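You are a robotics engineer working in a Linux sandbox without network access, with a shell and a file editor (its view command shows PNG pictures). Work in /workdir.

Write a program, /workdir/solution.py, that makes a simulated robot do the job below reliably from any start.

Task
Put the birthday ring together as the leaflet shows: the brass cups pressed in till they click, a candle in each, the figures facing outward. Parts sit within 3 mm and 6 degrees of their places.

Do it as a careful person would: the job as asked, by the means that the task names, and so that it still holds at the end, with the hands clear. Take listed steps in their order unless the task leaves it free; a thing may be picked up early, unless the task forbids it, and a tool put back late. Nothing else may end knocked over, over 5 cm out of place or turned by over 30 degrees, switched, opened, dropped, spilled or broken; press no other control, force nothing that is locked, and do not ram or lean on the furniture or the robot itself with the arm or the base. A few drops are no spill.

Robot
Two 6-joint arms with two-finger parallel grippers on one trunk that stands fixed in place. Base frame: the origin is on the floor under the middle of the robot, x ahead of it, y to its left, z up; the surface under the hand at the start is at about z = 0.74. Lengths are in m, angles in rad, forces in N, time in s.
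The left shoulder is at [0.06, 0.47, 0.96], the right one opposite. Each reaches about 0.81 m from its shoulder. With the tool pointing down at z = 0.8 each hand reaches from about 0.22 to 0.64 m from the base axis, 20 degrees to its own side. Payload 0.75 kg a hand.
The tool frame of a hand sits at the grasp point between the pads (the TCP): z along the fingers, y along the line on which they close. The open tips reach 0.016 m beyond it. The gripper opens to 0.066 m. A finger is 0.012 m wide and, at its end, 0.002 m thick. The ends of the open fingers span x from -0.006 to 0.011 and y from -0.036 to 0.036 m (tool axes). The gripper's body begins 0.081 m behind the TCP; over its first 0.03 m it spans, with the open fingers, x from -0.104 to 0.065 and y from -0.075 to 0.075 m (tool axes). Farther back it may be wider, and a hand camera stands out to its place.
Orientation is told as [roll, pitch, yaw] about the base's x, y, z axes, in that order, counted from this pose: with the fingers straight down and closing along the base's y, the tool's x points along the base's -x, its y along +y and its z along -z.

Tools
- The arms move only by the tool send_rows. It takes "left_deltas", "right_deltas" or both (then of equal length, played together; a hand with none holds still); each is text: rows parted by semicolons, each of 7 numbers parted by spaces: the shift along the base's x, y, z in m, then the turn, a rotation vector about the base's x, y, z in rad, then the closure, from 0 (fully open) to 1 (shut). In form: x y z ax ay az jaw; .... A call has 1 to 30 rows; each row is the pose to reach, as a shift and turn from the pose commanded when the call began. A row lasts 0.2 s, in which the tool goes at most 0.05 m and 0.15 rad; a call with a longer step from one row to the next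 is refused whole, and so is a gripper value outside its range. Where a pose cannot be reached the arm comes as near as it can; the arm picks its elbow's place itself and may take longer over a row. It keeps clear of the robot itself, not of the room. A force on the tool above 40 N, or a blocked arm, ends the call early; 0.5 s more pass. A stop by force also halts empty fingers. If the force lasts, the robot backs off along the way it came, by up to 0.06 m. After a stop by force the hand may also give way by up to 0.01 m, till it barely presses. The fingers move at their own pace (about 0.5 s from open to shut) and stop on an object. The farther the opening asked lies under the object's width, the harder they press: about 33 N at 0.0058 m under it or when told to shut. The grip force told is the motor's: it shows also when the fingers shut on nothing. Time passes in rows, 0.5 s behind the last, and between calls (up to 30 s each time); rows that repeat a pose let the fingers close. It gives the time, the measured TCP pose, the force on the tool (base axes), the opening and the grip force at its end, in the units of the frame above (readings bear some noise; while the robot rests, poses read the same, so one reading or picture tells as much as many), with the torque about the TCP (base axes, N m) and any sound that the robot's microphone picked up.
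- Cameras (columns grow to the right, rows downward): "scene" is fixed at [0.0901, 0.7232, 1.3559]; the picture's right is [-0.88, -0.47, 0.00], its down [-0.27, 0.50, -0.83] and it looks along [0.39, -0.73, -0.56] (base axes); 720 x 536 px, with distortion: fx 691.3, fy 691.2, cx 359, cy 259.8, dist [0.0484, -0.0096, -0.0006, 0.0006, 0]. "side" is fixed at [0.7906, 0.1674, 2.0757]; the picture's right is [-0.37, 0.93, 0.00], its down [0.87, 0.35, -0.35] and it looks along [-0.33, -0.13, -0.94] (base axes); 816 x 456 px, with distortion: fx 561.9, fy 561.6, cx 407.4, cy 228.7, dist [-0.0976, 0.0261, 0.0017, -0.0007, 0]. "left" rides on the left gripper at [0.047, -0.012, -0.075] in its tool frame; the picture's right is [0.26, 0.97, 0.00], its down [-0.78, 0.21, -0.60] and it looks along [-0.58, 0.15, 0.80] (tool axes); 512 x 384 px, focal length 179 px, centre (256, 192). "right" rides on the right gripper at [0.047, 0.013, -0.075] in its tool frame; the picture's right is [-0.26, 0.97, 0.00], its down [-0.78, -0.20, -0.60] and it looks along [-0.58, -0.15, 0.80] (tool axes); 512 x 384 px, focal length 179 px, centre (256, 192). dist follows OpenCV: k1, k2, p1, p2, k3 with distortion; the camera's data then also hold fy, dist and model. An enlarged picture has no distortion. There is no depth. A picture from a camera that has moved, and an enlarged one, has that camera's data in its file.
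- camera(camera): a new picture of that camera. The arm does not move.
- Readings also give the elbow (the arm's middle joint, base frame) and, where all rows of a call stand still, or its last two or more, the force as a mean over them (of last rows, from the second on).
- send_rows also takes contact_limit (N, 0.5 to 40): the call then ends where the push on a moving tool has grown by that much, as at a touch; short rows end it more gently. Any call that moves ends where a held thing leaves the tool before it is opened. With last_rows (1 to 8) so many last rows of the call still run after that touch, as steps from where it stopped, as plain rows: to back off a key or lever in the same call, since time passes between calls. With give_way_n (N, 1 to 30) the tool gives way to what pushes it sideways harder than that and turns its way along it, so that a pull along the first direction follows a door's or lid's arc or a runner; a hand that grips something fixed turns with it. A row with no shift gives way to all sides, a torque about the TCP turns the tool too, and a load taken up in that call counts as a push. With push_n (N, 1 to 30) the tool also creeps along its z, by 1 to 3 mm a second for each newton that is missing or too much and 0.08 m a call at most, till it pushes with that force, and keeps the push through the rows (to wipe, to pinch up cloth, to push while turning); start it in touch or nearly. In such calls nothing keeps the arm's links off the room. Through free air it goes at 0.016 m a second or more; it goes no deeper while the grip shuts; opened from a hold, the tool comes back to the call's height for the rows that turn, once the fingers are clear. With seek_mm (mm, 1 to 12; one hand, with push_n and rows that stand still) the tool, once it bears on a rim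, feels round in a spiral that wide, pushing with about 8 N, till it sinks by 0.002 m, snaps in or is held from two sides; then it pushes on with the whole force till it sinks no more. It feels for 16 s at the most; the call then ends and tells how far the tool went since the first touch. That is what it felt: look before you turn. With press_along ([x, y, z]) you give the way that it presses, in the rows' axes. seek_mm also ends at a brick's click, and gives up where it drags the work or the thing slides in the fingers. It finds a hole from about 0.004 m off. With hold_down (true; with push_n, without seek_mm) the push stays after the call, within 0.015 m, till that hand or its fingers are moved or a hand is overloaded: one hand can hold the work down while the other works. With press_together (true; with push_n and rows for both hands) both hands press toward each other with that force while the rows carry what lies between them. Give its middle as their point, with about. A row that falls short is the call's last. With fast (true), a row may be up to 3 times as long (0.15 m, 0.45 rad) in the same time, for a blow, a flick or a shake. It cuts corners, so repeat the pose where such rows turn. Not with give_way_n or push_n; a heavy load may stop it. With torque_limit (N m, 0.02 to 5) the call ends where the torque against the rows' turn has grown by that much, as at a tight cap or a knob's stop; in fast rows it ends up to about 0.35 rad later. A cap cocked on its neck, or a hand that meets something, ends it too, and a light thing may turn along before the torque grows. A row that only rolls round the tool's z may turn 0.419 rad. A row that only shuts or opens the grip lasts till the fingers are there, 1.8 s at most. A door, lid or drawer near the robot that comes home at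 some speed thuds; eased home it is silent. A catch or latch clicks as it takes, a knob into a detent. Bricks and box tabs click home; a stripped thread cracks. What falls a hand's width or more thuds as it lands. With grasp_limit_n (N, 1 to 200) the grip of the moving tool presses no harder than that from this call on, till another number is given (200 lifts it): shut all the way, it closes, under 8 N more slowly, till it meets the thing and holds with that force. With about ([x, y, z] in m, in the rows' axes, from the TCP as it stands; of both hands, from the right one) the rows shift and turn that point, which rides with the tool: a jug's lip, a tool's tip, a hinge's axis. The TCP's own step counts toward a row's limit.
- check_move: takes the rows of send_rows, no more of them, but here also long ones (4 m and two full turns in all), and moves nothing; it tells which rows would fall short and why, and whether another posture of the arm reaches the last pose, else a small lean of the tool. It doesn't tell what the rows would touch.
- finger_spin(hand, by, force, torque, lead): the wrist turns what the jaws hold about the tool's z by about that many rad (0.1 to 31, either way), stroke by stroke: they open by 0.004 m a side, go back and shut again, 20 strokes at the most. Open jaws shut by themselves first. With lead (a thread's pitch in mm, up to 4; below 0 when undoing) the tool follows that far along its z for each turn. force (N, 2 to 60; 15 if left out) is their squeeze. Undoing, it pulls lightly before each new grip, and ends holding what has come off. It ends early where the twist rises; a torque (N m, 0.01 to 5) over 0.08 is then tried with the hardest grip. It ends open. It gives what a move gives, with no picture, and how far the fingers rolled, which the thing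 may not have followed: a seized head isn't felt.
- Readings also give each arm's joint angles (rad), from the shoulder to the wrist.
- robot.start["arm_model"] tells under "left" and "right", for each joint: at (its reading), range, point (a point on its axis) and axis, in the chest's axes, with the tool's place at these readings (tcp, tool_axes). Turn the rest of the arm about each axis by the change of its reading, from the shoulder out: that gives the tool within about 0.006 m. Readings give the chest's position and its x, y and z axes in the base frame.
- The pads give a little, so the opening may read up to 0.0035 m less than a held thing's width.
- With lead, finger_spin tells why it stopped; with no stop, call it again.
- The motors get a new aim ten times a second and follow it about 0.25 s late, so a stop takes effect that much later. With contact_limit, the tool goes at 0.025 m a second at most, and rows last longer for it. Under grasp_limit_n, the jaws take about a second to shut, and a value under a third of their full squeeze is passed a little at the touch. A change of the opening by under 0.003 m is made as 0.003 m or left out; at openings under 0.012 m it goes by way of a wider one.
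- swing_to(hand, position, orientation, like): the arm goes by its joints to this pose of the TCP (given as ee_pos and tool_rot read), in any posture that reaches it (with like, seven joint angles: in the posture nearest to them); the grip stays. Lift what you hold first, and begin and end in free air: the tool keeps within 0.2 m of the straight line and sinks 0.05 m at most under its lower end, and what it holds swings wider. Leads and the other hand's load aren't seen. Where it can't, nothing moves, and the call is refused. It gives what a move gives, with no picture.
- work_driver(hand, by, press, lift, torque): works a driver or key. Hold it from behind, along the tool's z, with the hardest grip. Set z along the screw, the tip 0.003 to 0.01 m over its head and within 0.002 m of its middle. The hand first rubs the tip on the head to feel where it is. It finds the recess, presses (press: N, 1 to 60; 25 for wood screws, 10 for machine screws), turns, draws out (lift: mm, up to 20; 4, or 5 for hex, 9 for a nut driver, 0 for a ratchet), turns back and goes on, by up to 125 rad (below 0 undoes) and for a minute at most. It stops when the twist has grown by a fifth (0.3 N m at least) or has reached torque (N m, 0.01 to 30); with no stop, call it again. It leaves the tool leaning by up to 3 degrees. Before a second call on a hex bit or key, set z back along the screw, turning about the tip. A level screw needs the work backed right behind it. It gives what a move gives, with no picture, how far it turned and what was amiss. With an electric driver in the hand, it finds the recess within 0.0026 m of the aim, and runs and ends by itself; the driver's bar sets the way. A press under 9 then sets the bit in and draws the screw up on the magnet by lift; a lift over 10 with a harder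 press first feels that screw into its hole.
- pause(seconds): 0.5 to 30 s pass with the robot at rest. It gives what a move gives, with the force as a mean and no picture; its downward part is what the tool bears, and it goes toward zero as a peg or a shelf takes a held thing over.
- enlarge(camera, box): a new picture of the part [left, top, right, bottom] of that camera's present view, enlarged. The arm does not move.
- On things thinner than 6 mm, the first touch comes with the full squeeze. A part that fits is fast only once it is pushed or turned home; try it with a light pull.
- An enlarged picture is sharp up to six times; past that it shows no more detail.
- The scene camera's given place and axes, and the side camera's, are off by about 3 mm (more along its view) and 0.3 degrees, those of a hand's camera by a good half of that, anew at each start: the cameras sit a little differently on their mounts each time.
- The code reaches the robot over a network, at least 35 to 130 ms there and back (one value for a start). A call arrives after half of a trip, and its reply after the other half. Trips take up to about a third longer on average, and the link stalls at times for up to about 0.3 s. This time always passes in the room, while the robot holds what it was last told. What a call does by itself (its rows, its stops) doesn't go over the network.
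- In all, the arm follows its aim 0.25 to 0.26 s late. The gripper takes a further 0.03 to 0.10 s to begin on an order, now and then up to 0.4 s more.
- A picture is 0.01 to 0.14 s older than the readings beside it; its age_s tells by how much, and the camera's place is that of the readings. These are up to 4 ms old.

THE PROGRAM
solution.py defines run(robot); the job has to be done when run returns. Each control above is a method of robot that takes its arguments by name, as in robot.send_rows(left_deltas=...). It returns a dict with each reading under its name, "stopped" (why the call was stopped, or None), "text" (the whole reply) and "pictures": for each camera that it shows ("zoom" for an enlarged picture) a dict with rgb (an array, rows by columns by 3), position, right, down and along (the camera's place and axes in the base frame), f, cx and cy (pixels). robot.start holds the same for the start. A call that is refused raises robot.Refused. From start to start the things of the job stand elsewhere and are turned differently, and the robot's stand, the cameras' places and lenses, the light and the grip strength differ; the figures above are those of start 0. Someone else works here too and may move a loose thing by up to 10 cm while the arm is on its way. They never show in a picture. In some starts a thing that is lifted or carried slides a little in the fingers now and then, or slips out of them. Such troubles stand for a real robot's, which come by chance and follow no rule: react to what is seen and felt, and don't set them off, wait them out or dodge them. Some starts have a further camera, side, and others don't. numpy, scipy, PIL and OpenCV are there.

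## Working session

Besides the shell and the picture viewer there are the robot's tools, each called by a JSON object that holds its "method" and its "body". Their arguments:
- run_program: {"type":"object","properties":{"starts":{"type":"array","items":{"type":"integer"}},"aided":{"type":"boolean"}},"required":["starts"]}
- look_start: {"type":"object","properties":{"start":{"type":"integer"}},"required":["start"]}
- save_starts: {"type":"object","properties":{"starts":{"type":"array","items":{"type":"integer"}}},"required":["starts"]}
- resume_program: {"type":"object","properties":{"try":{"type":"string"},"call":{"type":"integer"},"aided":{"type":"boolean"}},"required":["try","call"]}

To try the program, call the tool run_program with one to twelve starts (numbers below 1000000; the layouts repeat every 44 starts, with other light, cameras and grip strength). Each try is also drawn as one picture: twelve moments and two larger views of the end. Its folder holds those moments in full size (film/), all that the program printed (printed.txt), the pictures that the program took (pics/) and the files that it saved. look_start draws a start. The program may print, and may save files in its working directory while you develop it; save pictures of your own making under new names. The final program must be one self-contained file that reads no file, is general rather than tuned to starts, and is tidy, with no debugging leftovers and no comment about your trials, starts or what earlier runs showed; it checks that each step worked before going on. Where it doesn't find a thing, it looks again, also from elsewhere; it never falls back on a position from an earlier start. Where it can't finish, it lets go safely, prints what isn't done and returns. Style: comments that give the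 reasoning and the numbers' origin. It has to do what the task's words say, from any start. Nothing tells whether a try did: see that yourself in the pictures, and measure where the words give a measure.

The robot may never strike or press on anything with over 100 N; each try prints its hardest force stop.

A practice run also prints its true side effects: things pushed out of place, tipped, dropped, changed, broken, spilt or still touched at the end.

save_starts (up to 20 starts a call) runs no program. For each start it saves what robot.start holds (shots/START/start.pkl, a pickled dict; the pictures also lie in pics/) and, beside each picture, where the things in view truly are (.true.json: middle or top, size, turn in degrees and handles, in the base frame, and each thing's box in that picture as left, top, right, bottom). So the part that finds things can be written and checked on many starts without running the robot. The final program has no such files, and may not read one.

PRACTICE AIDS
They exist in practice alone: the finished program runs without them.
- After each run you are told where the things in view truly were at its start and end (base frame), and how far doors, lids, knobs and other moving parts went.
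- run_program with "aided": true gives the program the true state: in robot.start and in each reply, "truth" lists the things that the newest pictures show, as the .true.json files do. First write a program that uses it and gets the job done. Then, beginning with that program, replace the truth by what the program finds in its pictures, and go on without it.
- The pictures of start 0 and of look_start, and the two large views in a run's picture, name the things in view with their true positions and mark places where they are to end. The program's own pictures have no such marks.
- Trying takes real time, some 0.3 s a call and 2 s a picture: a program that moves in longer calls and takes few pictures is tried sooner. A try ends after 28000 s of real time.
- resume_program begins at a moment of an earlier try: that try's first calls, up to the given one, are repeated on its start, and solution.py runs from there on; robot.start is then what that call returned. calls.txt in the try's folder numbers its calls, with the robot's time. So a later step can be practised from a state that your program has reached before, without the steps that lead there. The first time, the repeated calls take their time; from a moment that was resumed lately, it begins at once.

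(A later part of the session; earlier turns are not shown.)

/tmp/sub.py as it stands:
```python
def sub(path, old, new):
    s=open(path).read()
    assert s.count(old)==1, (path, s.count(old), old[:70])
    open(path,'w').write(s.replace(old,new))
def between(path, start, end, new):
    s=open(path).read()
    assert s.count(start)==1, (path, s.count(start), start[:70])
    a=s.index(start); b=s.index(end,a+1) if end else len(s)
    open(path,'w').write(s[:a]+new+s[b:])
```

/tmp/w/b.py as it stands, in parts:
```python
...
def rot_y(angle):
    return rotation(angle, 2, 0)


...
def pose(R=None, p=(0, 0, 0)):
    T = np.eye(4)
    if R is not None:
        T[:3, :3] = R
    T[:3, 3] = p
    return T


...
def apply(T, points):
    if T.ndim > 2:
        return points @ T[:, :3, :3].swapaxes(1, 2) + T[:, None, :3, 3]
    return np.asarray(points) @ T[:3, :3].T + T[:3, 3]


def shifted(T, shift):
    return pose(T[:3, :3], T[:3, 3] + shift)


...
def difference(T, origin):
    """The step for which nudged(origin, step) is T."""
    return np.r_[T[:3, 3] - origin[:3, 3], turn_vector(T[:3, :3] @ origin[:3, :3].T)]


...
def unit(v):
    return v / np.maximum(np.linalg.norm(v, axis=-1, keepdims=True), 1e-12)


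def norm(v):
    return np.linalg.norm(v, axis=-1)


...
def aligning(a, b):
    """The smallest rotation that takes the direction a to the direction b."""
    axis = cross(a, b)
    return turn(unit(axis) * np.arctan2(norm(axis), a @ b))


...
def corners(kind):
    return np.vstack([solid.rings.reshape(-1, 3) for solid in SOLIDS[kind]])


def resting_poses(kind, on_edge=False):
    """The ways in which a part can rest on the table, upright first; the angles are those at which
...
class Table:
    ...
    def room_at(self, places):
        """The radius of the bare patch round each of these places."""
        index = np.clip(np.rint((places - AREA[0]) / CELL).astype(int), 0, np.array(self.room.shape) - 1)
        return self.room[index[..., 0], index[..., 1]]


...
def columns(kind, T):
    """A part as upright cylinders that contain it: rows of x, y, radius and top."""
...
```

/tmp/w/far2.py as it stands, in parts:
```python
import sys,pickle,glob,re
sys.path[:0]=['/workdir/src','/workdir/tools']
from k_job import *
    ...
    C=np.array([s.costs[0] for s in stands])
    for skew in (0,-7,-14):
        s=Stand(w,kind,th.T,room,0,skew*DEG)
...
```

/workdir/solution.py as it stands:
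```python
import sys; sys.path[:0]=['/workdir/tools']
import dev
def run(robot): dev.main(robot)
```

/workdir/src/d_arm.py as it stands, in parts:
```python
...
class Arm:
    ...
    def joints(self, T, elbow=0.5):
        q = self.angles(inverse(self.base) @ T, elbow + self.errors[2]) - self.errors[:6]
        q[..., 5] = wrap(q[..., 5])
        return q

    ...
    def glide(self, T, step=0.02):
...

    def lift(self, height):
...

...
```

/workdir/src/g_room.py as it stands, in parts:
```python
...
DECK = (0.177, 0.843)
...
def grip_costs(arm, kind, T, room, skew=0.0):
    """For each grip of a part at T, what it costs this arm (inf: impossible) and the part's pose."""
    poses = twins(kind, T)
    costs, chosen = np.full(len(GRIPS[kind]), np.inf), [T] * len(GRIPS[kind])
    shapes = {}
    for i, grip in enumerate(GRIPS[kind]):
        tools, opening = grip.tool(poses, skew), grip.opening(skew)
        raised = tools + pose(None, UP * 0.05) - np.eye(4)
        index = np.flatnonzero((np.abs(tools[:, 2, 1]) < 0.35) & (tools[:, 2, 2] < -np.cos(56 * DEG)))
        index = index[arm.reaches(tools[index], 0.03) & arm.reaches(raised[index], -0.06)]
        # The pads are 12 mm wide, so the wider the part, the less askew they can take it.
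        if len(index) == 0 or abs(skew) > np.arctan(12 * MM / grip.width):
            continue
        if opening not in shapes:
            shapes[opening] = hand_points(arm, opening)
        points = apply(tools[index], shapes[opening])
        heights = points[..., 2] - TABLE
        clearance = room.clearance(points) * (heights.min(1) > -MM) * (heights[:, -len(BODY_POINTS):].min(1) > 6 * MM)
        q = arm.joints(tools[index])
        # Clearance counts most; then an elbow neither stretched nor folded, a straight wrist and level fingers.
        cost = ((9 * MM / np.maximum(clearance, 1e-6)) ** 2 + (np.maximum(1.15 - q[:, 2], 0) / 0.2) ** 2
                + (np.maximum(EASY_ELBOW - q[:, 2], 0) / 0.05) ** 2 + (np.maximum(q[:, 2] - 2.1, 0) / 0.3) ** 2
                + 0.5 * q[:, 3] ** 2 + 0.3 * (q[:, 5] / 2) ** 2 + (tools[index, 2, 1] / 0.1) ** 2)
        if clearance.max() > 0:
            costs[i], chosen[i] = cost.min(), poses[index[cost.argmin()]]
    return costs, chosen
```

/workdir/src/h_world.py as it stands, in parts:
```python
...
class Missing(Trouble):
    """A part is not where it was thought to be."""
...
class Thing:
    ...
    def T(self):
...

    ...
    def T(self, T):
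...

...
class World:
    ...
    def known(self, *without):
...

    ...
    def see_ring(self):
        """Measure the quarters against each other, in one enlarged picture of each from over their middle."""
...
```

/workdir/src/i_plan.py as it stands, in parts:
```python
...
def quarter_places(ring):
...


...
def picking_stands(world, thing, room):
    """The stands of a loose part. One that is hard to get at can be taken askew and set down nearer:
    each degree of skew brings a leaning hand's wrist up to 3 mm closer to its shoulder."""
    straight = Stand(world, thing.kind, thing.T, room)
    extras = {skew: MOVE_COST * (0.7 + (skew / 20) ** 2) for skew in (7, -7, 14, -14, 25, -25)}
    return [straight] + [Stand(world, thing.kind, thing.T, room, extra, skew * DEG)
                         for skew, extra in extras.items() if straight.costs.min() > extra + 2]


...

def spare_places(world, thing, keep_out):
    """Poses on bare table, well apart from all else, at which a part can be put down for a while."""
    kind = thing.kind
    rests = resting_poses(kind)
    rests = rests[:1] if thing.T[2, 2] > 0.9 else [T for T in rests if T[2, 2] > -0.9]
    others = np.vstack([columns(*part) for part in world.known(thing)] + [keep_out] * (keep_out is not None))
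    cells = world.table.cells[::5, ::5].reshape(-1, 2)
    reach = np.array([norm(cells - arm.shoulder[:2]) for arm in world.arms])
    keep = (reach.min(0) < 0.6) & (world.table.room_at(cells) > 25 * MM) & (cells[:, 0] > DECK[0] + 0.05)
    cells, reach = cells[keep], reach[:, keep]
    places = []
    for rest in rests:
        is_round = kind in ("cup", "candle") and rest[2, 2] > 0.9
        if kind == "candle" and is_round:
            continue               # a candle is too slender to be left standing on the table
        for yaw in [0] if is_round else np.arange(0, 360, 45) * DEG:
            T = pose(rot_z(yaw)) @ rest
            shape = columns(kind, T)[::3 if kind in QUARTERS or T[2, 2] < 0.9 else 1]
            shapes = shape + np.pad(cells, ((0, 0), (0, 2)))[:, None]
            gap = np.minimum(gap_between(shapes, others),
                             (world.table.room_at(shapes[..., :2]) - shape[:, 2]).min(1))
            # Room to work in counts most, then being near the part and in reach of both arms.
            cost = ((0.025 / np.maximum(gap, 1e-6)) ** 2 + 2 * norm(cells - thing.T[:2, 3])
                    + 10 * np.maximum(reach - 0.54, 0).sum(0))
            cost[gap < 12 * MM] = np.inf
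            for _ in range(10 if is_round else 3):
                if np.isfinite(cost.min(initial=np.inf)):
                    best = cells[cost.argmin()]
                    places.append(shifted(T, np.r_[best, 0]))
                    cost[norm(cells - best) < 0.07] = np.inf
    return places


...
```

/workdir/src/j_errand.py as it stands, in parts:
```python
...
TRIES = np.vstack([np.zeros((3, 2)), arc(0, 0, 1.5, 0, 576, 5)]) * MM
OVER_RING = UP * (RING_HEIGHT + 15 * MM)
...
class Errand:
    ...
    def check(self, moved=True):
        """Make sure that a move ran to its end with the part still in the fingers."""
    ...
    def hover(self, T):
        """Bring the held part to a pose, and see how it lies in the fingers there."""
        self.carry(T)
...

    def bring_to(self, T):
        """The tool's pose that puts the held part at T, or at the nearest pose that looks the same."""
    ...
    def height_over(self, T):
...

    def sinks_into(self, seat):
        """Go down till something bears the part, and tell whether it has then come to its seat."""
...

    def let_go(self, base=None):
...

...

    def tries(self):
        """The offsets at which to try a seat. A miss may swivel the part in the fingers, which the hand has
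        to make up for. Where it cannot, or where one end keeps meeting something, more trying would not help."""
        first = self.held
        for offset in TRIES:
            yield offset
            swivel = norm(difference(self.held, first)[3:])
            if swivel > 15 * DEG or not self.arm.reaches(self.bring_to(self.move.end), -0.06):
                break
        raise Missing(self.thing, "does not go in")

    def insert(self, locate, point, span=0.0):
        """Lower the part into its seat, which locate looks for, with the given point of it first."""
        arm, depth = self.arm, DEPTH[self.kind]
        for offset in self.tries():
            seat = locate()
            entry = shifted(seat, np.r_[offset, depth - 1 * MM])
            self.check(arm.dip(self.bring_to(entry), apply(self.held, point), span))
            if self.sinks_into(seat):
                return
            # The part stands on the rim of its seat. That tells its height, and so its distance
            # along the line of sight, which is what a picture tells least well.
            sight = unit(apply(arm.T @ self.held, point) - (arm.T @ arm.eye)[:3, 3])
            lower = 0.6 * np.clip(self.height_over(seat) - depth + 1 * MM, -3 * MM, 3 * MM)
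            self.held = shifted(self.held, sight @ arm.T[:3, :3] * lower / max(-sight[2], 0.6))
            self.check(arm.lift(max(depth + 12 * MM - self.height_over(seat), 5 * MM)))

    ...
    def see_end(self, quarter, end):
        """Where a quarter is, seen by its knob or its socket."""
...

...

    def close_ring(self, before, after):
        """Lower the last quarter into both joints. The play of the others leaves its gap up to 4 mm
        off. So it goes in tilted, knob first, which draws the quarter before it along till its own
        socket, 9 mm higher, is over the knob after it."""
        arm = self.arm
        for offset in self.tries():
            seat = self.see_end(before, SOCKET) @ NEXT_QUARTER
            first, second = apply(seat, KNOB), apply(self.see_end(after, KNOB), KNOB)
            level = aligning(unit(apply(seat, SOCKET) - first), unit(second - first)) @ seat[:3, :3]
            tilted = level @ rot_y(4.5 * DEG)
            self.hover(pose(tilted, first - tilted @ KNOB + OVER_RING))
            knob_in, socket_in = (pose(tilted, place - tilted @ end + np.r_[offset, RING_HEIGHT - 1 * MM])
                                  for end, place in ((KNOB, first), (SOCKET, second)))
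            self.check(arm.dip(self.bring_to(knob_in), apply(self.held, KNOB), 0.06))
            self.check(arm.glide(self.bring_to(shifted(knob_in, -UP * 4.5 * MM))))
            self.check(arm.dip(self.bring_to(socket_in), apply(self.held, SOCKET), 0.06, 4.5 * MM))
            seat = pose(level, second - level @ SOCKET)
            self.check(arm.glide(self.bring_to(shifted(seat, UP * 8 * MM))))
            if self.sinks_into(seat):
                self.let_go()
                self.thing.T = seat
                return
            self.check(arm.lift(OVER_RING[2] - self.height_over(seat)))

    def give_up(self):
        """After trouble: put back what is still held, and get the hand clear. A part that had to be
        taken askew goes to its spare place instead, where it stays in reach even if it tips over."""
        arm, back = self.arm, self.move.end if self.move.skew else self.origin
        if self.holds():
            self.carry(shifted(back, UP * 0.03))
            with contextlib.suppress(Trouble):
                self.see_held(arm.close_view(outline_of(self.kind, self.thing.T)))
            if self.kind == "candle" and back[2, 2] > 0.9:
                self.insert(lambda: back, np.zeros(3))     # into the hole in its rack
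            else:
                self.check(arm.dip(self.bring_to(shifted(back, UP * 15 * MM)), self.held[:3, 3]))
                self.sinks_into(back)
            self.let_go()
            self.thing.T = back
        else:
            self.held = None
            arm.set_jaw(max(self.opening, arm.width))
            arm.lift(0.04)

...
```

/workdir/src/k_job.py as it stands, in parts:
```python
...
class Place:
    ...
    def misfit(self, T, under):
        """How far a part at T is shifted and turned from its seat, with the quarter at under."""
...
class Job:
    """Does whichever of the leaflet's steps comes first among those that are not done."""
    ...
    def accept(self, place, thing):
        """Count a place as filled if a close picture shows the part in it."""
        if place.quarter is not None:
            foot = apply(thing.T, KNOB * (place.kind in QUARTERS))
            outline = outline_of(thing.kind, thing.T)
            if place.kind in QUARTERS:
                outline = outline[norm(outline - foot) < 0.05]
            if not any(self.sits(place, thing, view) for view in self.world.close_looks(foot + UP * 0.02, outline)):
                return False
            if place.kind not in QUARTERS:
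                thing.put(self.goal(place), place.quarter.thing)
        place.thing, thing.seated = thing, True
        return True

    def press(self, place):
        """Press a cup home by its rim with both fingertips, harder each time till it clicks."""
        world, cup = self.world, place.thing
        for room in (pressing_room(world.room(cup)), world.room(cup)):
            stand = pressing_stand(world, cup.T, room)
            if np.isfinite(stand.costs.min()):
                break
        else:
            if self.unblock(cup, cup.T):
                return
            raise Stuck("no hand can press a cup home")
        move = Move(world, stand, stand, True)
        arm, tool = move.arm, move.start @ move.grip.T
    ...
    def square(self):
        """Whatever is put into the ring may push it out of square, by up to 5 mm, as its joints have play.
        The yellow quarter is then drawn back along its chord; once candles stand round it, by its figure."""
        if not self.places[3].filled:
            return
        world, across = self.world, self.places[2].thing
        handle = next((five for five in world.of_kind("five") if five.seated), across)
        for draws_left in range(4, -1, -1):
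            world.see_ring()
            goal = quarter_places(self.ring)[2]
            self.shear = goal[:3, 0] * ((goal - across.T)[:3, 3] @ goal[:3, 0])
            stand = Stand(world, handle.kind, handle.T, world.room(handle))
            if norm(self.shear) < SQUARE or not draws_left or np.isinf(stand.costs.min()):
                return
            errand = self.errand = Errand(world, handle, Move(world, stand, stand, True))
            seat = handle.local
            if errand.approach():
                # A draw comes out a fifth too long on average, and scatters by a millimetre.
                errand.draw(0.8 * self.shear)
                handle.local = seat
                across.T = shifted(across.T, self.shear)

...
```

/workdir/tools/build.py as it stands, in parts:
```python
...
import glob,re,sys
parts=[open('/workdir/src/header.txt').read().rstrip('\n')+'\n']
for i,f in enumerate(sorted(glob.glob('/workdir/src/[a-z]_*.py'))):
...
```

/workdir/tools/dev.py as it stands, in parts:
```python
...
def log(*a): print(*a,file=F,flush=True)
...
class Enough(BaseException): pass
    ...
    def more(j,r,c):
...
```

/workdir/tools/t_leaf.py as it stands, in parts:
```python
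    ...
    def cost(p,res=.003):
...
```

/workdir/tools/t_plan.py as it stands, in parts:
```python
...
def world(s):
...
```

```bash
cd /workdir; python3 - <<'E'
import sys; sys.path.insert(0,'/workdir/tools')
from sub import sub, between
S='/workdir/src/'
between(S+'j_errand.py','    def tries(self):','    def insert(self','''    def tries(self):
        """The offsets at which to try a seat. A part that swivels in the fingers by more than it does
        in sliding meets something with one end, and then more trying would not help."""
        first = self.held
        for offset in TRIES:
            yield offset
            if norm(difference(self.held, first)[3:]) > 15 * DEG:
                break
        raise Missing(self.thing, "does not go in")

''')
between(S+'j_errand.py','    def close_ring(self','    def give_up(self','''    def close_ring(self, before, after):
        """Lower the last quarter into both joints. The play of the others leaves its gap up to 7 mm
        off. So it goes in tilted, knob first, which draws the quarter before it along till its own
        socket, 9 mm higher, is over the knob after it. A miss swivels it by its tilt, so after two
        it has to be gripped anew."""
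        arm = self.arm
        for _ in range(2):
            seat = self.see_end(before, SOCKET) @ NEXT_QUARTER
            first, second = apply(seat, KNOB), apply(self.see_end(after, KNOB), KNOB)
            level = aligning(unit(apply(seat, SOCKET) - first), unit(second - first)) @ seat[:3, :3]
            tilted = level @ rot_y(4.5 * DEG)
            self.hover(pose(tilted, first - tilted @ KNOB + OVER_RING))
            knob_in, socket_in = (pose(tilted, place - tilted @ end + UP * (RING_HEIGHT - 1 * MM))
                                  for end, place in ((KNOB, first), (SOCKET, second)))
            self.check(arm.dip(self.bring_to(knob_in), apply(self.held, KNOB), 0.06))
            self.check(arm.glide(self.bring_to(shifted(knob_in, -UP * 4.5 * MM))))
            for offset in TRIES[1:]:
                tool = self.bring_to(shifted(socket_in, np.r_[offset, 0]))
                self.check(arm.dip(tool, apply(self.held, SOCKET), 0.06, 4.5 * MM))
                # A dip goes 3 mm further than told, unless the socket lands on the knob.
                if self.height_over(socket_in) < -0.4 * MM:
                    break
            seat = pose(level, second - level @ SOCKET)
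            self.check(arm.glide(self.bring_to(shifted(seat, UP * 8 * MM))))
            if self.sinks_into(seat):
                self.let_go()
                self.thing.T = seat
                return
            self.check(arm.lift(OVER_RING[2] - self.height_over(seat)))
        raise Missing(self.thing, "does not go in")

''')
sub(S+'k_job.py','''        place.thing, thing.seated = thing, True
        return True
''','''        place.thing, thing.seated = thing, True
        if place is self.places[3]:
            thing.seated = self.closed()
        return thing.seated

    def closed(self):
        """Whether a look from above shows all four joints made. From there a knob in its socket
        shows up to 3 mm off, and one beside it 12 mm or more."""
        try:
            self.world.see_ring()
        except Missing:
            return False
        poses = [place.thing.T for place in self.places[:4]]
        return all(self.places[1].misfit(T, under)[0] < 6 * MM for under, T in zip(poses, poses[1:] + poses))
''')
sub(S+'k_job.py','''            world.see_ring()
            goal = quarter_places(self.ring)[2]''','''            if not self.closed():
                raise Missing(self.places[3].thing, "is not to be seen in both its joints")
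            goal = quarter_places(self.ring)[2]''')
# skew costs, spare places next to a far part
sub(S+'g_room.py','''        # The pads are 12 mm wide, so the wider the part, the less askew they can take it.
        if len(index) == 0 or abs(skew) > np.arctan(12 * MM / grip.width):
            continue''','''        # Taken askew, a part 12 mm deep is held by two corners. As those come in line, it rolls out.
        cornered = abs(skew) / np.arctan(12 * MM / grip.width)
        if len(index) == 0 or cornered > 1:
            continue''')
sub(S+'g_room.py','''(tools[index, 2, 1] / 0.1) ** 2)''','''(tools[index, 2, 1] / 0.1) ** 2 + 20 * cornered ** 2)''')
sub(S+'i_plan.py','for skew in (7, -7, 14, -14, 25, -25)}','for skew in (5, -5, 9, -9, 14, -14, 25, -25)}')
between(S+'i_plan.py','def spare_places','    places = []\n    for rest in rests','''def spare_places(world, thing, keep_out):
    """Poses on bare table, well apart from all else, at which a part can be put down for a while.
    One that is far out has some next to it as well, since a steep hand does not reach far in."""
    kind = thing.kind
    rests = resting_poses(kind)
    rests = rests[:1] if thing.T[2, 2] > 0.9 else [T for T in rests if T[2, 2] > -0.9]
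    others = np.vstack([columns(*part) for part in world.known(thing)] + [keep_out] * (keep_out is not None))
    cells = world.table.cells[::5, ::5].reshape(-1, 2)
    cells = cells[(world.table.room_at(cells) > 25 * MM) & (cells[:, 0] > DECK[0] + 0.05)]
    reach = np.array([norm(cells - arm.shoulder[:2]) for arm in world.arms])
    far = min(norm(thing.T[:2, 3] - arm.shoulder[:2]) for arm in world.arms)
    inner = reach.min(0) < 0.6
    keep = inner | (reach.min(0) < far - 0.02) & (norm(cells - thing.T[:2, 3]) < 0.1)
    cells, reach, inner = cells[keep], reach[:, keep], inner[keep]
''')
between(S+'i_plan.py','            for _ in range(10 if is_round else 3):','    return places','''            for choice in [~inner] + [inner] * (10 if is_round else 3):
                if np.isfinite(cost[choice].min(initial=np.inf)):
                    best = cells[choice][cost[choice].argmin()]
                    places.append(shifted(T, np.r_[best, 0]))
                    cost[choice & (norm(cells - best) < 0.07)] = np.inf
''')
E
sed -i 's/for skew in (0,-7,-14)/for skew in (0,-5,-9,-14)/' /tmp/w/far2.py; time python3 /tmp/w/far2.py | sed 's/np.float64//g;s/np.int64//g;s/(\([-0-9.inf]*\))/\1/g' | cut -c1-220
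```

```text
059_start362 pick heart right lean 45 w 42.0 final False SKEW -14 [ 726.6 -269.4] -> [ 305. -145.] elbow 0.56 1.82 
   0 []
   -5 [(54, 12.1, 0.86, 'ends', 10, 6.7), (-54, 12.9, 0.84, 'ends', 18, 6.3)]
   -9 [(45, 18.4, 0.8, 'ends', 16, 4.7), (54, 14.0, 0.94, 'ends', 10, 6.7), (-54, 14.1, 0.92, 'ends', 18, 6.3)]
   -14 [(45, 23.1, 0.89, 'ends', 16, 4.7), (-45, 23.7, 0.86, 'ends', 18, 4.9), (54, 23.1, 1.02, 'ends', 10, 6.7), (-54, 23.2, 1.01, 'ends', 18, 6.3)]
   -> (54, 42, -5, array([ 0.38, -0.16]))
059_start318 pick heart right lean 54 w 42.0 final False SKEW -7 [ 724.9 -269.8] -> [ 290. -130.] elbow 0.79 1.81 
   0 []
   -5 [(54, 9.9, 0.91, 'ends', 12, 6.2), (-54, 10.1, 0.89, 'ends', 18, 6.2)]
   -9 [(45, 14.6, 0.85, 'ends', 16, 4.7), (-45, 16.1, 0.83, 'ends', 16, 4.9), (54, 13.6, 0.98, 'ends', 12, 6.2), (-54, 13.7, 0.97, 'ends', 18, 6.2)]
   -14 [(45, 22.5, 0.93, 'ends', 16, 4.7), (-45, 22.6, 0.9, 'ends', 16, 4.9), (54, 23.0, 1.06, 'ends', 12, 6.2), (-54, 23.0, 1.04, 'ends', 18, 6.2)]
   -> (54, 42, -5, array([ 0.29, -0.13]))
059_start406 pick heart right lean -54 w 42.0 final False SKEW -7 [ 725.2 -269.6] -> [ 305. -145.] elbow 0.80 1.79 
   0 []
   -5 [(45, 14.8, 0.79, 'ends', 16, 4.7), (54, 9.7, 0.93, 'ends', 10, 6.7), (-54, 9.9, 0.91, 'ends', 18, 6.3)]
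   -9 [(45, 14.1, 0.87, 'ends', 16, 4.7), (-45, 15.2, 0.84, 'ends', 16, 4.9), (54, 13.5, 1.0, 'ends', 10, 6.7), (-54, 13.6, 0.98, 'ends', 18, 6.3)]
   -14 [(45, 22.4, 0.94, 'ends', 16, 4.7), (-45, 22.5, 0.91, 'ends', 16, 4.9), (54, 22.9, 1.07, 'ends', 10, 6.7), (-54, 22.9, 1.05, 'ends', 18, 6.3)]
   -> (-54, 42, -5, array([ 0.305, -0.145]))
059_start350 pick five right lean -35 w 25.0 final False SKEW -25 [ 694.4 -257.4] -> [365. 125.] elbow 0.50 1.01 
   0 []
   -5 []
   -9 [(45, 11.1, 0.84, 'ends', 3, 5.2), (54, 9.8, 0.93, 'ends', 1, 8.0), (-45, 12.3, 0.82, 'ends', 3, 5.2), (-54, 9.9, 0.92, 'ends', 3, 7.7)]
   -14 [(45, 11.9, 0.94, 'ends', 3, 5.2), (54, 12.5, 1.03, 'ends', 1, 8.0), (-45, 12.0, 0.92, 'ends', 3, 5.2), (-54, 12.6, 1.02, 'ends', 3, 7.7)]
   -> (45, 25, -9, array([ 0.635, -0.28 ]))
059_start394 pick five right lean -35 w 25.0 final False SKEW -25 [ 694.8 -255.6] -> [350. -25.] elbow 0.50 1.26 
   0 []
   -5 []
   -9 [(45, 13.6, 0.81, 'ends', 3, 5.2), (54, 10.4, 0.9, 'ends', 1, 8.0), (-45, 15.1, 0.79, 'ends', 3, 5.2), (-54, 10.3, 0.89, 'ends', 3, 8.2)]
   -14 [(45, 13.2, 0.92, 'ends', 3, 5.2), (54, 15.6, 1.01, 'ends', 1, 8.0), (-45, 12.3, 0.9, 'ends', 3, 5.2), (-54, 12.8, 1.0, 'ends', 3, 8.2)]
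   -> (54, 25, -9, array([ 0.635, -0.265]))
059_start438 pick five right lean -35 w 25.0 final False SKEW -25 [ 694.8 -257.1] -> [365. 125.] elbow 0.50 0.99 
   0 []
   -5 []
   -9 [(-54, 11.3, 0.86, 'ends', 3, 8.2), (45, 16.4, 0.78, 'ends', 4, 5.2), (54, 10.8, 0.87, 'ends', 1, 8.0)]
   -14 [(-45, 12.9, 0.87, 'ends', 4, 5.2), (-54, 12.9, 0.97, 'ends', 3, 8.2), (45, 12.5, 0.89, 'ends', 4, 5.2), (54, 12.8, 0.99, 'ends', 1, 8.0)]
   -> (-54, 25, -9, array([ 0.635, -0.265]))
real	0m14.360s
user	0m14.122s
sys	0m0.442s
```

```bash
cd /workdir; cat >> tools/dev.py <<'E'
def more_closings(count):
    left=[count]; f=Job.step; acc=Job.accept
    def step(job,place):
        f(job,place)
        if place is job.places[3] and place.filled and left[0]:
            left[0]-=1; place.thing.seated=False; job.skip=True; place.effort=0; log('REDO CLOSING')
    def accept(job,place,thing):
        if getattr(job,'skip',False): job.skip=False; return False
        return acc(job,place,thing)
    Job.step=step; Job.accept=accept
E
printf "import sys; sys.path[:0]=['/workdir/tools']\nimport dev\ndev.more_closings(3)\ndef run(robot): dev.main(robot)\n" > solution.py; python3 -c "
for l,ks in ((10,(10,11,12,13,14)),(42,(10,11,12,13)),(1,(10,11)),(14,(10,))): print([l+44*k for k in ks])"
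```

```text
[450, 494, 538, 582, 626]
[482, 526, 570, 614]
[441, 485]
[454]
```

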